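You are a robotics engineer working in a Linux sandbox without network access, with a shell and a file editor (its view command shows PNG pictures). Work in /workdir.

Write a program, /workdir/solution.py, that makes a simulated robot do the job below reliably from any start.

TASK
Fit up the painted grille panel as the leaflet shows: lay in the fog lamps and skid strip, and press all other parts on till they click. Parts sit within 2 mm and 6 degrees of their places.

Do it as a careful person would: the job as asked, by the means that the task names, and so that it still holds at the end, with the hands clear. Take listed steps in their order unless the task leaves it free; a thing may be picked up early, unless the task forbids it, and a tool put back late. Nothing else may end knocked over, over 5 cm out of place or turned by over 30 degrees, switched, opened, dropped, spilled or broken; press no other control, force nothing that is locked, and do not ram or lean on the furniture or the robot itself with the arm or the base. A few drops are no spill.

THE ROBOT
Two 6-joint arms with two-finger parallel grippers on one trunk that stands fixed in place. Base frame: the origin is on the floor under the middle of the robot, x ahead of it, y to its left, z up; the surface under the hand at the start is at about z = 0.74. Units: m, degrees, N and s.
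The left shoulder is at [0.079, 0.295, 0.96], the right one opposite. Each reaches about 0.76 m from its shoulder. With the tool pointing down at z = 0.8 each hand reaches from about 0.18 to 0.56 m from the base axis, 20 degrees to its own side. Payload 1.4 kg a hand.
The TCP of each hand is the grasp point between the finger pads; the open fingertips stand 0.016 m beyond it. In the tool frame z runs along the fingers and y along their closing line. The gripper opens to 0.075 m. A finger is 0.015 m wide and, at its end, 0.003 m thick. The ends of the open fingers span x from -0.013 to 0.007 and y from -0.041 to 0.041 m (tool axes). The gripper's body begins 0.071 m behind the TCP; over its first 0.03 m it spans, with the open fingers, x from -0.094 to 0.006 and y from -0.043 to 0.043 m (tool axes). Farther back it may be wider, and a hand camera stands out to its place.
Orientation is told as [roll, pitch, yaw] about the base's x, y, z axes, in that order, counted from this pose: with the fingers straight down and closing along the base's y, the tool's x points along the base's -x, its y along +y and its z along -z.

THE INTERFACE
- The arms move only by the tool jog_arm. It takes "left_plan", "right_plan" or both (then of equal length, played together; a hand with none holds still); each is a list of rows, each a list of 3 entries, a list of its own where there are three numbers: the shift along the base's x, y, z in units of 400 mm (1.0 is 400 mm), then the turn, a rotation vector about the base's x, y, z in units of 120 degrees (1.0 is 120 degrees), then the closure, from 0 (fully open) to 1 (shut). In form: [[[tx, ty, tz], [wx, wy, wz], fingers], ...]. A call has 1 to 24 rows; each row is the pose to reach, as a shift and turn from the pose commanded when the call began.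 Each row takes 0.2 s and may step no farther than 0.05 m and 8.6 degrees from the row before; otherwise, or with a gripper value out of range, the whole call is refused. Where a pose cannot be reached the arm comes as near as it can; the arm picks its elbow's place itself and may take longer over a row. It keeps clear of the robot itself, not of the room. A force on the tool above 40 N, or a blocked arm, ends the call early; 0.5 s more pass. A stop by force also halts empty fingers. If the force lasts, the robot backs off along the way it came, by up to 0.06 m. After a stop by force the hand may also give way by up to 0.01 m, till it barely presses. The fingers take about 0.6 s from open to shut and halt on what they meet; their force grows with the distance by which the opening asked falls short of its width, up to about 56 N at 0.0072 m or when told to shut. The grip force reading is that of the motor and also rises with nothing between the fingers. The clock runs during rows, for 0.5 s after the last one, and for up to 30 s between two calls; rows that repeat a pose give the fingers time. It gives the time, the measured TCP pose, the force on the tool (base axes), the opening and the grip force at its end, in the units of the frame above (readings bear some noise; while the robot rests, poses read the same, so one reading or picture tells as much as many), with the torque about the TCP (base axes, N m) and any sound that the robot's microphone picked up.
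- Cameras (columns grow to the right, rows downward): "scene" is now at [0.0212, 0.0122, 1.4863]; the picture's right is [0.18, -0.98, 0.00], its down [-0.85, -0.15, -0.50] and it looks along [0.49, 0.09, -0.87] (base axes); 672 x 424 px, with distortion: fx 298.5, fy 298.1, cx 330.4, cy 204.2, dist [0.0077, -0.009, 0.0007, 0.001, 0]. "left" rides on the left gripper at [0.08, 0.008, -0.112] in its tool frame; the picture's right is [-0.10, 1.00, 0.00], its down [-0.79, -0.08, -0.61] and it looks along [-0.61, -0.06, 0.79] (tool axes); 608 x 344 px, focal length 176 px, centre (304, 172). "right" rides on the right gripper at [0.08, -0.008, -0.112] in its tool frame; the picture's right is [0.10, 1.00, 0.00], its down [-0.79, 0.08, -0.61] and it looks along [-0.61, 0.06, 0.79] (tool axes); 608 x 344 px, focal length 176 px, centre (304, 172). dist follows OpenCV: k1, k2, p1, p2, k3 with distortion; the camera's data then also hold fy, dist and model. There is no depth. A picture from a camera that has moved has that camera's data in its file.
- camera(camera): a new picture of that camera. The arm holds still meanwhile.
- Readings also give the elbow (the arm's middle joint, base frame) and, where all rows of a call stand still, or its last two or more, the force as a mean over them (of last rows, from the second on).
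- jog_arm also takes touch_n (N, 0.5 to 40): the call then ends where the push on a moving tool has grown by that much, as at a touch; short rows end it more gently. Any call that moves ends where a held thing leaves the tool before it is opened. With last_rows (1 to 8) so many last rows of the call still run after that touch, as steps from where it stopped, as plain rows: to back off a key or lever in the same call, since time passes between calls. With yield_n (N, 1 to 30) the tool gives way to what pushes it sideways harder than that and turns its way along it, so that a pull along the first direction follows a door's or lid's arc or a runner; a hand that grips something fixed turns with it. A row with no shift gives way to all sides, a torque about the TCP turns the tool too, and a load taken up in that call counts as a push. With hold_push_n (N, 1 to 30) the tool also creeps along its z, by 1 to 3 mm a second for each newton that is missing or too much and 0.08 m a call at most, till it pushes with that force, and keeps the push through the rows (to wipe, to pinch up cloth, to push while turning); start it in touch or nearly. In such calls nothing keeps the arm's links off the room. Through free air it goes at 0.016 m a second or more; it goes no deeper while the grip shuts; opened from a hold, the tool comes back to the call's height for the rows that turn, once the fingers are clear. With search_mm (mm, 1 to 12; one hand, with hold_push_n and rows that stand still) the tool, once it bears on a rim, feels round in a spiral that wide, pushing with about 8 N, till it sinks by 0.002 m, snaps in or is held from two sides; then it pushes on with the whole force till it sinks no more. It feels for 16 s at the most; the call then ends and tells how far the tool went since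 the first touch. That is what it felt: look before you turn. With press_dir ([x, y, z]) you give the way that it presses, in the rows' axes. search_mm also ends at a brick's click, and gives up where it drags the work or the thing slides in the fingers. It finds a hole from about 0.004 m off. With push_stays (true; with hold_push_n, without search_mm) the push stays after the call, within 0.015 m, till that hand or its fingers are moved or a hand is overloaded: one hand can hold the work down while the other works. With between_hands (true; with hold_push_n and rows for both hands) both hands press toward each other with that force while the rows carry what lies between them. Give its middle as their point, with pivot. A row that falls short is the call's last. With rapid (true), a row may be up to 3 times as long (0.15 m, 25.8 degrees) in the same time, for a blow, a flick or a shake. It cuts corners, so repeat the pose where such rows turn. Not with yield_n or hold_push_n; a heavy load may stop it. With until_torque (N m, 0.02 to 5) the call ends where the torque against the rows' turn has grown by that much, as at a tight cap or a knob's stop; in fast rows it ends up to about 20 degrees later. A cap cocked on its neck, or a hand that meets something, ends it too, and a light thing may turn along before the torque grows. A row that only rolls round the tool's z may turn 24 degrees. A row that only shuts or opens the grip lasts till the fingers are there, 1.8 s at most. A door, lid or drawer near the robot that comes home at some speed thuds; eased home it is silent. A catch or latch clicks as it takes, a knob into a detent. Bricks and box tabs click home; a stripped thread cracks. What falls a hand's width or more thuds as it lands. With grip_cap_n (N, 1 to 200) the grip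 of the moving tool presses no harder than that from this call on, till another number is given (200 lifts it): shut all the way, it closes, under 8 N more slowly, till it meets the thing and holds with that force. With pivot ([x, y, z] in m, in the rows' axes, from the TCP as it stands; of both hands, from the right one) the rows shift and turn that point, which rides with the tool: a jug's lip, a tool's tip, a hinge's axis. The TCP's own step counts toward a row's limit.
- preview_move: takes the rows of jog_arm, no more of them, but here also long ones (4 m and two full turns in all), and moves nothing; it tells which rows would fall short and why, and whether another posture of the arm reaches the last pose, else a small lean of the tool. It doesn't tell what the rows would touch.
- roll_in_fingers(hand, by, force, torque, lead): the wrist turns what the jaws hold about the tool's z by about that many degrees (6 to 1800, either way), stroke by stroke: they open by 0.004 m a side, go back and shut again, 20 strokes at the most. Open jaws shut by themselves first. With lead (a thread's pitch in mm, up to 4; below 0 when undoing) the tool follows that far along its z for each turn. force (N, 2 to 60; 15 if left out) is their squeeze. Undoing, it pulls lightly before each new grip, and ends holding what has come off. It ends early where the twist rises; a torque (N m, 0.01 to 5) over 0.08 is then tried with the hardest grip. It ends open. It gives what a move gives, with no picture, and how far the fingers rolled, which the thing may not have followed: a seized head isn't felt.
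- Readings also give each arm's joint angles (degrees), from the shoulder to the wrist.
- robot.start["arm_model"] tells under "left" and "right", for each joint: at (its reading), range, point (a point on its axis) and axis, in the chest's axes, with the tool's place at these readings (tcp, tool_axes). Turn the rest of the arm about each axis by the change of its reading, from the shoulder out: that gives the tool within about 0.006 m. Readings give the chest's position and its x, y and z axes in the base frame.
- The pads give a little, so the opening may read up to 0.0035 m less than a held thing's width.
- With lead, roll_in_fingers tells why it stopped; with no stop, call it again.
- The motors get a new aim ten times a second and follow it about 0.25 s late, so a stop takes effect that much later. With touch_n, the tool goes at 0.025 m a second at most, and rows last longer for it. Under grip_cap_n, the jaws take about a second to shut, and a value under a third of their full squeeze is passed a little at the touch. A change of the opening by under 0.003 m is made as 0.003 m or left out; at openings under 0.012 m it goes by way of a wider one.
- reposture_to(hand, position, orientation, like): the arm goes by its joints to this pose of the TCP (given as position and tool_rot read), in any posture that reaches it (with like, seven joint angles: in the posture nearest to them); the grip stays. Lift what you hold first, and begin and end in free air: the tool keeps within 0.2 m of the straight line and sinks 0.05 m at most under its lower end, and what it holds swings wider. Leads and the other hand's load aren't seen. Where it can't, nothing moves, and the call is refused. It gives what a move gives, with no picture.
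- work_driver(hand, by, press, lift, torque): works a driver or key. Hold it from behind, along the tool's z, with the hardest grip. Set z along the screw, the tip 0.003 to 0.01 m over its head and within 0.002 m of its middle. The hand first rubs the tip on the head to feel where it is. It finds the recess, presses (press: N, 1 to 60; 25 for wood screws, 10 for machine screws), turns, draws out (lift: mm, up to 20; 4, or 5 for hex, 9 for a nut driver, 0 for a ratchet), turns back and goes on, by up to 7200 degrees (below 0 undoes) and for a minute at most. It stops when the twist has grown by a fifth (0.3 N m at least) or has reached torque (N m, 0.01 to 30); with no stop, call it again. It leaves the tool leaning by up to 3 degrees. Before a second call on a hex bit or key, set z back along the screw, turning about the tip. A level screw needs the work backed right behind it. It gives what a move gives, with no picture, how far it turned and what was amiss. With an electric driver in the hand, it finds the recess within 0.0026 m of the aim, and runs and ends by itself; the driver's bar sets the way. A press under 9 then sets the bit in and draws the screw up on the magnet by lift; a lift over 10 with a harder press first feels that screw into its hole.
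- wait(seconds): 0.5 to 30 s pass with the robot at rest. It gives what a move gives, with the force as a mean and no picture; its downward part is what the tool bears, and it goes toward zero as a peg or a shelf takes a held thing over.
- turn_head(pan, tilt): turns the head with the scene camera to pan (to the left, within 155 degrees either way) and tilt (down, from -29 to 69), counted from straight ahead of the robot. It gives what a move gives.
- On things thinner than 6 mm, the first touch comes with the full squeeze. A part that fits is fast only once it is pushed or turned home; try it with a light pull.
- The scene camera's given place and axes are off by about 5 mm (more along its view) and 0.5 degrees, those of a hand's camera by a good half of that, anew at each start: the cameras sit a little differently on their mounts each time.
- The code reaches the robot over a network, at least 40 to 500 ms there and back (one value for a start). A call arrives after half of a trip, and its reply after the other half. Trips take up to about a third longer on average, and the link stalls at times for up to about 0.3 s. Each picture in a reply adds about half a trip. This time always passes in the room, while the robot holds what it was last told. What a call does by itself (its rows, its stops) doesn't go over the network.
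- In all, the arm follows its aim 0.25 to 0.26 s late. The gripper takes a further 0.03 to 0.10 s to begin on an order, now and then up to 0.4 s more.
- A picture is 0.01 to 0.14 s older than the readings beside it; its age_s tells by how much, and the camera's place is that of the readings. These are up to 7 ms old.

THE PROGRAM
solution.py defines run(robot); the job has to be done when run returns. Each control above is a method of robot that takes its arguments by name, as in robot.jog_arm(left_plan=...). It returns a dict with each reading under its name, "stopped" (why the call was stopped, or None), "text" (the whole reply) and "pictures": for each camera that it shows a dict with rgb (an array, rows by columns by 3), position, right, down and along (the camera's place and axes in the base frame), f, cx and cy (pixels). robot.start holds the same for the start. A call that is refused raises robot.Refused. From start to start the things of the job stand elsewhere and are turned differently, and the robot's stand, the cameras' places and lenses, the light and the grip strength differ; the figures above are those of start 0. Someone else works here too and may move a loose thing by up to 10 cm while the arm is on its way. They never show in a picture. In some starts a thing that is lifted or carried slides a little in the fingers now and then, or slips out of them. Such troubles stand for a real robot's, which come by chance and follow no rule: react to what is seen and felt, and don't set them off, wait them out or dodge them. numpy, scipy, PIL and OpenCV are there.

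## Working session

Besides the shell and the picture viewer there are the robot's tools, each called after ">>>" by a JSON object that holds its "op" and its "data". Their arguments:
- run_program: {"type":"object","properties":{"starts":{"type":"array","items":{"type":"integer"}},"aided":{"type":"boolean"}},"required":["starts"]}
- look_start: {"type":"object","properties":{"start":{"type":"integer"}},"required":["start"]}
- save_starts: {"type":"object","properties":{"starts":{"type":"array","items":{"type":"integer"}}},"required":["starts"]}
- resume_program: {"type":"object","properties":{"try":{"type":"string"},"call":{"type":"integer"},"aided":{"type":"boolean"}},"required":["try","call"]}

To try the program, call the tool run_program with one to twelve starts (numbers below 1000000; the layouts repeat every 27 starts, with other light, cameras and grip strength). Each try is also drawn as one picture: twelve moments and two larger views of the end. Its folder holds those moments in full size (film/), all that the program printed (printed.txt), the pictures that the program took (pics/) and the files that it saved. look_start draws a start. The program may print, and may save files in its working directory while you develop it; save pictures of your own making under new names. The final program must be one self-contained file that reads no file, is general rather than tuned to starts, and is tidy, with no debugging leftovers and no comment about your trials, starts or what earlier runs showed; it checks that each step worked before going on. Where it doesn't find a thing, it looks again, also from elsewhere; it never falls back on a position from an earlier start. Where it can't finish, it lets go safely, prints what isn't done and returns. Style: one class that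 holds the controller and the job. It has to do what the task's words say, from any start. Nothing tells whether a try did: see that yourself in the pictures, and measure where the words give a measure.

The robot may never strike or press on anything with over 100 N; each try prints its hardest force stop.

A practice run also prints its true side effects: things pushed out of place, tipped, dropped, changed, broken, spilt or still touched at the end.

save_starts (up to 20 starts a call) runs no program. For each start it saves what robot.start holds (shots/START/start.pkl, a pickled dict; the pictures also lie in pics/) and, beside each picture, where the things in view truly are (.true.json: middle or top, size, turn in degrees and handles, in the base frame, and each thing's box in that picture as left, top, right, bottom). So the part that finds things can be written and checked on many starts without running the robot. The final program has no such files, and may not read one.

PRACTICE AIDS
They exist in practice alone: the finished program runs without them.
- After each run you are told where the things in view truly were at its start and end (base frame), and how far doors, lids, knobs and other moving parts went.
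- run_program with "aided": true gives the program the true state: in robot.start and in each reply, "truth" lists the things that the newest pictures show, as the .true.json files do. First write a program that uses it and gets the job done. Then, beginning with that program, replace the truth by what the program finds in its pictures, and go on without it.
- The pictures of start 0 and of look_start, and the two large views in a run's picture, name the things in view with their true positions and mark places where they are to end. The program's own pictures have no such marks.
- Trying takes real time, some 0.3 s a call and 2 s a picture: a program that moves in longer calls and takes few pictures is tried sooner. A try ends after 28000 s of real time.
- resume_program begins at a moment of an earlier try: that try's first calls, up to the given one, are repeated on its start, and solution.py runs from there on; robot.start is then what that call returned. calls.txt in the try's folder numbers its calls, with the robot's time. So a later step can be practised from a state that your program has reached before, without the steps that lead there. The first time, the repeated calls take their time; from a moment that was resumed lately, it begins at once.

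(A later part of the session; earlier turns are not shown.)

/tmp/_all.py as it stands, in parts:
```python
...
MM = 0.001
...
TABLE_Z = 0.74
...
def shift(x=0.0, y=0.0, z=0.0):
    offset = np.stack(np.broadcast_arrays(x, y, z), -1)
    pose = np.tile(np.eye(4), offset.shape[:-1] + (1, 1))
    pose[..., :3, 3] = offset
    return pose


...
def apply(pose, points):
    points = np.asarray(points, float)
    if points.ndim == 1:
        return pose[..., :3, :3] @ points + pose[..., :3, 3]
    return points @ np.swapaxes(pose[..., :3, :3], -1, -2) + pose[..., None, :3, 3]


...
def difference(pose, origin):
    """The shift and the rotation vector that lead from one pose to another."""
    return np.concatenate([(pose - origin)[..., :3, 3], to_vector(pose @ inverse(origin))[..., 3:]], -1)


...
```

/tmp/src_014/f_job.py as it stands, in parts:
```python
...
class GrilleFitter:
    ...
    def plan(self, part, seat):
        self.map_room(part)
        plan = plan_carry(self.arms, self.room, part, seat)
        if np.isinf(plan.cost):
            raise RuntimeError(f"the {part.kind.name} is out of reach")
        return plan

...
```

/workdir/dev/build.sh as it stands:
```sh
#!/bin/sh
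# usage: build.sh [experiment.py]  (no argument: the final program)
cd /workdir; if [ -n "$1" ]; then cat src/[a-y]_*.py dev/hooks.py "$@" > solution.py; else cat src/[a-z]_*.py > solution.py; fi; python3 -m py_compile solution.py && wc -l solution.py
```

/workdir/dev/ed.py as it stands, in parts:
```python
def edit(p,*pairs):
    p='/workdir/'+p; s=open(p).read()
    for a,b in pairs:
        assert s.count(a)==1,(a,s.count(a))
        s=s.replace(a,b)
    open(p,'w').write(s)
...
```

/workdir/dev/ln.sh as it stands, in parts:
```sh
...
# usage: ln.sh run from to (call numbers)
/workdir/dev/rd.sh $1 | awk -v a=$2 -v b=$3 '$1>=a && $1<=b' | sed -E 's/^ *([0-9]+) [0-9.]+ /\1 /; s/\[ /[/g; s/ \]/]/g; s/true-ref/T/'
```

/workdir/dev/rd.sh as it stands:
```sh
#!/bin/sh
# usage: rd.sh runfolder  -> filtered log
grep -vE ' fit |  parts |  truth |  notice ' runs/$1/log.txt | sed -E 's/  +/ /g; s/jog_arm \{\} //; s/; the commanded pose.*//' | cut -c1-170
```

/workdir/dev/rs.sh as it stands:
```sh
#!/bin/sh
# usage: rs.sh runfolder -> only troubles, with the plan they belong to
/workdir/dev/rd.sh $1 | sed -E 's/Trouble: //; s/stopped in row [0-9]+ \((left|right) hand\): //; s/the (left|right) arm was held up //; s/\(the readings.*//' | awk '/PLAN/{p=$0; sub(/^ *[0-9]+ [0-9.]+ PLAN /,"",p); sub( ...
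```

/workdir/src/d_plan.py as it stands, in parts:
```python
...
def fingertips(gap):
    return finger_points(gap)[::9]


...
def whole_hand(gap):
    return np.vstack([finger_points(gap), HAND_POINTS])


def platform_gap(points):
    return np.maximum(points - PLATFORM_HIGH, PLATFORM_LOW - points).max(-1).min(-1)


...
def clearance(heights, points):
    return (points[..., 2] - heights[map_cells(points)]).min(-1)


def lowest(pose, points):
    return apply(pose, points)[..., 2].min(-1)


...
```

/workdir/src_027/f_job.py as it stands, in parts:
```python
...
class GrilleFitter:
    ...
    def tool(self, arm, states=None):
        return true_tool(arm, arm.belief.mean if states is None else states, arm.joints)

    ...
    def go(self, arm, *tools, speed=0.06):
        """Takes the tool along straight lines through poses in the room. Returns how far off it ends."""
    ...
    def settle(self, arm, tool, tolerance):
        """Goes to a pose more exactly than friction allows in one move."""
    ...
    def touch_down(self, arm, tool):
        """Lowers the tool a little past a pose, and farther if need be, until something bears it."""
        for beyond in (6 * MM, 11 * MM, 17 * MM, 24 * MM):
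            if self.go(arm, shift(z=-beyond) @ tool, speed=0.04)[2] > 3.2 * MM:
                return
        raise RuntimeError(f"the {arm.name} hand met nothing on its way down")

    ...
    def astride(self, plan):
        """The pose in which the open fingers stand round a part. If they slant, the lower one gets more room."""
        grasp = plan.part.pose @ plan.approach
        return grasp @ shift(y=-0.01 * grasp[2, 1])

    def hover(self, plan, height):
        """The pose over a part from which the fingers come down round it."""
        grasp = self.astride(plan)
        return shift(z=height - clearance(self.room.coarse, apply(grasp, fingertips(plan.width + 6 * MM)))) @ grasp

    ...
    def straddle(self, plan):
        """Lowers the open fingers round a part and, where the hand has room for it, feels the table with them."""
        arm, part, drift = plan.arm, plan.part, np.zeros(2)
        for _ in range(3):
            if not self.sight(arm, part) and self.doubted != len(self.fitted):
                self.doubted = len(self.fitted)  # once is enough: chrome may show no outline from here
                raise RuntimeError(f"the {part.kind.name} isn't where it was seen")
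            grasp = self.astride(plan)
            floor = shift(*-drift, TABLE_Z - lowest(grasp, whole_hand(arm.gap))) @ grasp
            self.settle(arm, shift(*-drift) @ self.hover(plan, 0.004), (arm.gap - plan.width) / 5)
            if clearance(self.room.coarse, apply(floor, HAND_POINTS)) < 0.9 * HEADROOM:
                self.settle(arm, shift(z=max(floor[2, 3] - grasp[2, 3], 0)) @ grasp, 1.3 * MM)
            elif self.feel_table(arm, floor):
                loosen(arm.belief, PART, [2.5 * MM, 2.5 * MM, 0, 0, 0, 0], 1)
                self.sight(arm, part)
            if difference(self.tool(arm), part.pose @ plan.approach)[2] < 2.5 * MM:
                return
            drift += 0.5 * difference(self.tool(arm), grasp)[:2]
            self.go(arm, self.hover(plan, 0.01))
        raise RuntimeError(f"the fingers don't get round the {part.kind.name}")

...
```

```bash
cd /workdir && dev/rs.sh 027_start205 | tail -9 | cut -c1-200; dev/rd.sh 027_start205 | awk '/PLAN rivet/{n++} n>=4' | sed -E 's/^ *([0-9]+) [0-9.]+ /\1 /' | head -60 | cut -c1-150
```

```text
 824 1705.8 the fingers don't get round the push rivet. <sight #196> rivet right cost 199 at [ 216.4 -267.7] [ 2 25 35] -> [ 2 25 -68] w19 STOP [ 319. -434.9] #193 
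 921 1898.6 the fingers don't get round the push rivet. <sight #214> rivet right cost 243 at [ 173.8 -324.4] [-25 10 -81] -> [ 4 9 -81] w18 STOP [ 285.6 -195. ] #211 
 952 1960.4 the fingers don't get round the push rivet. <sight #218> rivet right cost 263 at [ 175.2 -324.1] [26 3 81] -> [-2 -3 71] w22 STOP [ 373. -292.6] #215 
 973 2004.5 the fingers don't get round the push rivet. <sight #222> rivet right cost 314 at [ 173.3 -322.7] [27 4 80] -> [ -1 -4 -90] w23 STOP [ 283.6 -243.1] #219 
1005 2066.2 the fingers don't get round the push rivet. <sight #226> rivet right cost 337 at [ 173.9 -324. ] [29 8 84] -> [ 0 6 60] w21 STOP [ 408.3 -357.5] #223 
1027 2110.2 (out of reach). <sight #229> rivet right cost 378 at [ 173.1 -324. ] [33 17 90] -> [ 3 18 97] w21 STOP [270.8 6.4] #227 
1035 2134.2 (out of reach). <plan> rivet right cost 386 at [ 171.4 -322.5] [-36 -24 -88] -> [ -5 -21 100] w24 STOP [ 290.3 -254.7] #230 
1037 2137.9 Not done: push rivet <plan> 
1040 2145.2 END fitted 19 clicks 16 fails 9 real 1655 cpu 115
808 PLAN rivet right cost 199 at [ 216.4 -267.7] [ 2 25 35] -> [ 2 25 -68] w19 STOP [ 319. -434.9] #193 
811 sight #194 [-11.4 -0.1 22.5 -0.1 -0.3 -0.1] 
814 felt 19.1 False
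816 sight #195 [-12. -0.9 22.7 -0. -0.3 -0.1] 
818 felt 22.7 False
820 sight #196 [-11.8 -0.6 21.9 -0.4 -0.4 0. ] 
823 felt 22.7 False
824 PRINT Trouble: the fingers don't get round the push rivet.
829 PLAN rivet right cost 191 at [ 215.4 -264.5] [-2 27 28] -> [-2 27 93] w19 STOP [262.5 -79.3] #197 
832 sight #198 [-10.9 2.1 23.4 -1.3 0.2 2.5] 
841 sight #199 [-12.2 1. 22.4 -0.1 -0.2 -0.1] 
850 sight #200 [-11.7 0.8 21.4 -0.4 -0.1 -0.1] 
857 picked #200 gap 15.2 grip [-0.6 0. -0.7 1.2 0.1 0.6] 
859 #201 at [ 1.4 20.1 3.8 0.3 -0.1 -0. ] Fz -0 
866 PLAN rivet right cost 14 at [262.5 -79.6] [ 0 -39 84] -> [ 0 36 130] w16 seat #202 
870 sight #203 [16.8 1.2 20. -2.1 0. -2.5] 
872 felt -0.1 True
873 sight #204 [-0.4 -1.4 -2.6 0.6 0.4 0.3] 
878 picked #205 gap 14.4 grip [-0.9 0.1 0.1 0. -0.1 0. ] 
881 #206 at [ 0.9 -0.6 33.8 -0.4 -0.3 -0.2] Fz 1 
883 #207 at [ 0.3 1.1 23.5 0.3 -0.1 0.1] Fz 0 
887 #208 at [ 0.9 0.4 8.7 0.2 -1.1 -0.5] Fz 2 
889 #209 at [-0.3 0.2 3.4 0.2 -0.5 -0.3] Fz 4 
889 inserted rivet
899 F [-0.2, -0.9, 18.3] w 0.0 heard: snap
900 press rivet right L0/-0 [11, 18, 4] ok
904 PLAN rivet right cost 243 at [ 173.8 -324.4] [-25 10 -81] -> [ 4 9 -81] w18 STOP [ 285.6 -195. ] #211 
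908 sight #212 [-6.5 6.2 31.3 -0.2 -0.6 -0.6] 
912 felt 15.0 False
914 sight #213 [-2.4 7.5 31.5 0.1 0.2 0. ] 
916 felt 22.5 False
918 sight #214 [-9.2 10.9 28.3 -0.6 -0.8 0.2] 
920 felt 22.3 False
921 PRINT Trouble: the fingers don't get round the push rivet.
926 PLAN rivet right cost 263 at [ 175.2 -324.1] [26 3 81] -> [-2 -3 71] w22 STOP [ 373. -292.6] #215 
929 sight #216 [ -3.1 -11.1 30.1 0.8 4.5 -9.4] 
935 felt 20.9 False
937 sight #217 [-2. -6.4 31.7 0.4 -0.1 0.2] 
943 felt 21.3 False
945 sight #218 [-1.6 -6.5 32.1 0.5 -0.3 0.2] 
951 felt 20.8 False
952 PRINT Trouble: the fingers don't get round the push rivet.
957 PLAN rivet right cost 314 at [ 173.3 -322.7] [27 4 80] -> [ -1 -4 -90] w23 STOP [ 283.6 -243.1] #219 
961 sight #220 [ -2.9 -14.5 30.2 1.4 3.6 -7.5] 
963 felt 21.1 False
965 sight #221 [ -1.7 -16. 28.7 0.7 -0. -0.8] 
967 felt 21.0 False
969 sight #222 [ -1.7 -11.3 29.9 0.3 -0.4 1. ] 
972 felt 20.9 False
973 PRINT Trouble: the fingers don't get round the push rivet.
978 PLAN rivet right cost 337 at [ 173.9 -324. ] [29 8 84] -> [ 0 6 60] w21 STOP [ 408.3 -357.5] #223 
982 sight #224 [ -4.5 -10.3 25.8 1.5 4. -7.2] 
988 felt 22.2 False
990 sight #225 [-5.4 -6.8 26.7 0.6 -0.7 -0.2] 
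996 felt 22.1 False
998 sight #226 [-5.2 -5.7 26.8 0.3 -0.5 0.2] 
1004 felt 22.1 False
1005 PRINT Trouble: the fingers don't get round the push rivet.
1009 PLAN rivet right cost 378 at [ 173.1 -324. ] [33 17 90] -> [ 3 18 97] w21 STOP [270.8 6.4] #227 
1012 sight #228 [ -9.7 -11. 25.3 3.5 5.5 -8.8] 
```

```bash
cd /workdir && cat > /tmp/e.py <<'E'
exec(open('/workdir/dev/ed.py').read())
edit('src/d_plan.py',
('''def platform_gap(points):''','''def backed_off(tool, height):
    """A tool pose raised in the plane of its fingers, so that slanting ones pass what lies beside them."""
    up = [0, 0, 1] - tool[2, 1] * tool[:3, 1]
    return shift(*up * height / up[2]) @ tool


def platform_gap(points):'''))
edit('src/f_job.py',
('if self.go(arm, shift(z=-beyond) @ tool, speed=0.04)[2]','if self.go(arm, backed_off(tool, -beyond), speed=0.04)[2]'),
('grasp @ shift(y=-0.01 * grasp[2, 1])','grasp @ shift(y=-4 * MM * grasp[2, 1])'),
('return shift(z=height - clearance(self.room.coarse, apply(grasp, fingertips(plan.width + 6 * MM)))) @ grasp',
 'return backed_off(grasp, height - clearance(self.room.coarse, apply(grasp, fingertips(plan.width + 6 * MM))))'),
('floor = shift(*-drift, TABLE_Z - lowest(grasp, whole_hand(arm.gap))) @ grasp','floor = shift(*-drift) @ backed_off(grasp, TABLE_Z - lowest(grasp, whole_hand(arm.gap)))'),
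('self.settle(arm, shift(z=max(floor[2, 3] - grasp[2, 3], 0)) @ grasp, 1.3 * MM)','self.settle(arm, backed_off(grasp, max(floor[2, 3] - grasp[2, 3], 0)), 1.3 * MM)'),
('''            if difference(self.tool(arm), part.pose @ plan.approach)[2] < 2.5 * MM:
                return
            drift += 0.5 * difference(self.tool(arm), grasp)[:2]
''','''            short = difference(self.tool(arm), grasp)[2]
            if short < 3 * MM:
                return
            drift += 0.5 * difference(self.tool(arm), backed_off(grasp, short))[:2]
'''))
E
python3 /tmp/e.py; ls -t dev/*.py | head -30; for f in $(grep -l "def body" dev/*.py | xargs ls -t | head -4); do echo "== $f"; cat $f; done
```

```text
dev/state.py
dev/fallen2.py
dev/crop.py
dev/fallen.py
dev/moves.py
dev/topple.py
dev/lastat.py
dev/full.py
dev/prevfit2.py
dev/prevfit.py
dev/e25.py
dev/steers.py
dev/bodyfit.py
dev/contact.py
dev/shovetest.py
dev/e22.py
dev/farlist.py
dev/phead.py
dev/slips.py
dev/hovertest.py
dev/trials.py
dev/e21.py
dev/dipq.py
dev/fric.py
dev/slatz.py
dev/vis0.py
dev/tr.py
dev/sunk.py
dev/stack.py
dev/slides.py
== dev/full.py
CAP=4000
def body(j): j.run(); j.take_picture('scene')
== dev/e25.py
CAP=1500
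def body(j):
    rb=j.robot.r; arm=j.arms[1]; j.park(j.arms[0]); rng=np.random.default_rng(int(abs(rb.start['left_position'][0])*1e5))
    j.cross(arm,backward(inverse(SHOULDER['right'])@shift(.38,-.25,.82)@FINGERS_DOWN)); u=rng.uniform; out=[]
    n=60000
    T=shift(u(.13,.26,n),u(-.42,.15,n),u(.755,.81,n))@turn('z',(b:=u(-1.2,1.2,n)))@turn('y',u(-.1,.85,n))@turn('z',u(-2,2,n)-b)@FINGERS_DOWN
    ok=np.ones(n,bool)
    for dx in (0,.1):
        q=backward(inverse(SHOULDER['right'])@shift(dx)@T); ok&=np.minimum(q-JOINT_LOW,JOINT_HIGH-q).min(1)>5*DEG
    for t in T[ok]:
        gap=.026 if len(out)<900 else 0.0
        if arm.opening!=gap: j.set_jaws(arm,gap)
        g=platform_gap(apply(t,np.vstack([finger_points(gap),HAND_POINTS])))
        if not -.012<g<.03: continue
        rows=[[(s[:3]/.4).tolist(),(s[3:]/DEG/120).tolist(),float(1-gap/WIDEST)] for s in difference(shift([.1,0])@t,arm.command)]
        out.append((t,gap,rb.preview_move(right_plan=rows)['text'][:200]))
        if len(out)%100==0: _pk.dump(out,open('prev.pkl','wb'))
        if len(out)>=1400 or _time.time()-_S.t0>900: break
    _pk.dump(out,open('prev.pkl','wb')); _print(len(out))
== dev/e22.py
CAP=1500
def tr(j,part,c=None):
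    j.take_picture('scene') if c is None else None
    t=true_part(j,part.kind,middle(part)); return t
def rshoulder(p): return min(norm(middle(p)[:2]-s[:2,3]) for s in SHOULDER.values())
def dragtest(j,part,beyond,deep):
    kind=part.kind; c=middle(part)
    spots=c*[1,1,0]+[[x,y,TABLE_Z+.01] for x in (-.03,0,.03) for y in (-.03,0,.03)]
    j.view_spots(spots,np.ones(9),j.arms,[part]); L=[p for p in of_kind(j.loose,kind) if norm(middle(p)-c)<.03]
    if not L: return
    part=L[0]; c=middle(part); t0=true_part(j,kind,c); j.take_stock(part)
    top=apply(part.pose,kind.shape.corners)[:,2].max(); best=[]
    free=j.room.table&~grown(j.room.fine>0,5*MM)
    for arm in j.arms:
        b=heading(c-SHOULDER[arm.name][:3,3])
        for a in (0,25,-25,50,-50):
            way=-0.045*turn('z',b+a*DEG)[:3,0]
            if not free[map_cells(apply(part.pose,kind.shape.points)+np.linspace(.2,1,5)[:,None,None]*way)].all(): continue
            T=np.array([shift(*(c[:2]-beyond*unit(way)[:2]),top)@turn('z',b)@turn('y',-l*DEG)@turn('z',r*DEG)@FINGERS_DOWN@shift(0,0,-FINGER_LENGTH) for l in range(42,60,2) for r in (-90,90)])
            cost=pose_costs(arm,j.room,T,0.)+pose_costs(arm,j.room,shift(*way)@T,0.)+abs(a)
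            best.append((cost.min(),arm,T[cost.argmin()],way))
    if not best: return
    cost,arm,tool,way=min(best,key=lambda e:e[0])
    if np.isinf(cost): log('DRAG unreachable',SHORT[kind.name],rshoulder(part)); return
    j.take_stock(); j.set_jaws(arm,0.0); j.travel(arm,shift(z=.014)@tool)
    rel=inverse(part.pose)@tool; j.attend(arm,part.pose,middle(part),[3,3,0,0,0,0]); GrilleFitter.sight(j,arm,part); tool=part.pose@rel
    t0=true_part(j,kind,c) or t0
    j.settle(arm,shift(z=.007)@tool,1.5*MM); j.touch_down(arm,tool); e=difference(j.tool(arm),tool)[:3]; n=_S.n; j.look(arm)
    j.go(arm,shift(z=-deep)@j.tool(arm),shift(*way[:2],-deep)@j.tool(arm),speed=.025); j.rise(arm,.03); j.look(arm)
    t1=true_part(j,kind,c+way/2)
    if t0 and t1:
        d=np.subtract(t1['centre'],t0['centre']); u=unit(way)
        log('DRAG',SHORT[kind.name],'r%.2f'%rshoulder(part),ang(tool),'ax%d'%(np.arccos(abs(u@part.pose[:3,0]))/DEG),'beyond %.0f land %.1f z%.1f deep %.0f'%(beyond/MM,-(e@u)/MM,e[2]/MM,deep/MM),'moved %.0f side %.0f tilt %d>%d #%d'%(d@u/MM,np.cross(u,d)[2]/MM,t0['tilt'],t1['tilt'],n))
        part.pose=shift(*d[:2])@part.pose
def body(j):
    j.survey()
    for arm in j.arms: j.persist(j.calibrate,arm)
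    sj=j.set_jaws; light=[0]
    def set_jaws(arm,opening):
        cap=4 if light[0] and opening==0 else 200
        arm.opening=opening
        j.note(j.call('jog_arm',grip_cap_n=cap,**{arm.name+'_plan':[[[0,0,0],[0,0,0],float(max(1-opening/WIDEST,0))]]*(12 if cap<9 else 5)}))
    j.set_jaws=set_jaws
    light[0]=1
    for kind in [p.kind for p in j.far_parts() if p.kind is not LAMP_RING]:
        for k in range(3):
            try:
                plan=j.single_out(kind,far=True)
                if plan.seat is None and plan.cost>100: j.pick(plan); j.put_down(plan.arm,plan.end); j.look(plan.arm); log('FETCHED',SHORT[kind.name],k,ang(plan.end@plan.grip),true_of(j,plan.part,plan.end))
                break
            except RuntimeError as e:
                j.report(e); j.free_hands(); j.look(_S.plan.arm); log('FETCHFAIL',SHORT[kind.name],k,true_of(j,_S.plan.part,_S.plan.part.pose))
    light[0]=0; rng=np.random.default_rng(int(j.panel[0,3]*1e6))
    for c,kind in [(middle(p),p.kind) for p in sorted(j.loose,key=lambda p:-rshoulder(p)) if rshoulder(p)>.42 and p.kind.length<.1][:10]:
        L=[p for p in of_kind(j.loose,kind) if norm(middle(p)-c)<.03]
        try:
            if L: dragtest(j,L[0],-5*MM if kind is LAMP_RING else rng.choice([1,4])*MM,rng.choice([4,8])*MM)
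        except RuntimeError as e: j.report(e); j.free_hands()
== dev/e21.py
CAP=3400
def trial(j,arm,pose,N,r,over):
    kind=arm.held.kind
    heights=kind.stub+np.array([4,3,-over])*MM
    lift=max(heights[0]-difference(j.part_pose(arm),pose)[2],0)
    j.go(arm,shift(z=lift)@j.tool(arm),*[j.holding_at(arm,pose,h) for h in heights],speed=0.035)
    land=difference(j.part_pose(arm),j.END)
    if N:
        rim=joints_for(arm,j.holding_at(arm,pose,kind.stub-2*MM)); k=np.arange(22)
        R=r*np.interp(k,[0,17,19,21],[0.4,1,1,0]); F=N*np.column_stack([R*np.cos(k),R*np.sin(k),-np.ones(22)]); F[-2:,2]=-4; F[0]*=.5
        j.steer(arm,rim+(F if r else F[-3:])@yielding(rim,j.in_hand(arm)[:3,3]),0.2)
    j.look(arm)
    return land,difference(j.part_pose(arm),j.END)
def body(j):
    ins=j.insert; done=[]; rng=np.random.default_rng(1)
    def insert(plan):
        arm,kind=plan.arm,plan.part.kind; nm=SHORT[kind.name]
        if done.count(nm)<dict(s3=1,s1=1,fog=0,ring=1,run=2,sens=1,tow=1,cam=1,radar=1,rivet=1).get(nm,0):
            done.append(nm); j.END=plan.end; clicks=j.clicks
            j.travel(arm,j.holding_at(arm,plan.end,kind.stub+0.016)); j.look(arm)
            for t in range(32):
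                N,r,over=[(0,0,13),(3,0,3),(3,.55,3),(1.2,1.1,3)][t%4]
                a=rng.uniform(0,7); d=[0,1.5,3,4.5][t//4%4]*MM
                land,e=trial(j,arm,shift(d*np.cos(a),d*np.sin(a))@plan.end,N,r,over)
                log('TRIAL',nm,'ABCD'[t%4],'%.1f %.1f %.1f %.1f %.1f %.1f %.1f %.1f %.1f'%(d/MM,*land[:3]/MM,*e[:3]/MM,kind.stub/MM,arm.force[2]))
                if j.clicks>clicks: return
            j.rise(arm,.025)
        return ins(plan)
    j.insert=insert
    j.run()
```

```bash
cd /workdir
dev/build.sh dev/full.py
```

```text
1813 solution.py
```

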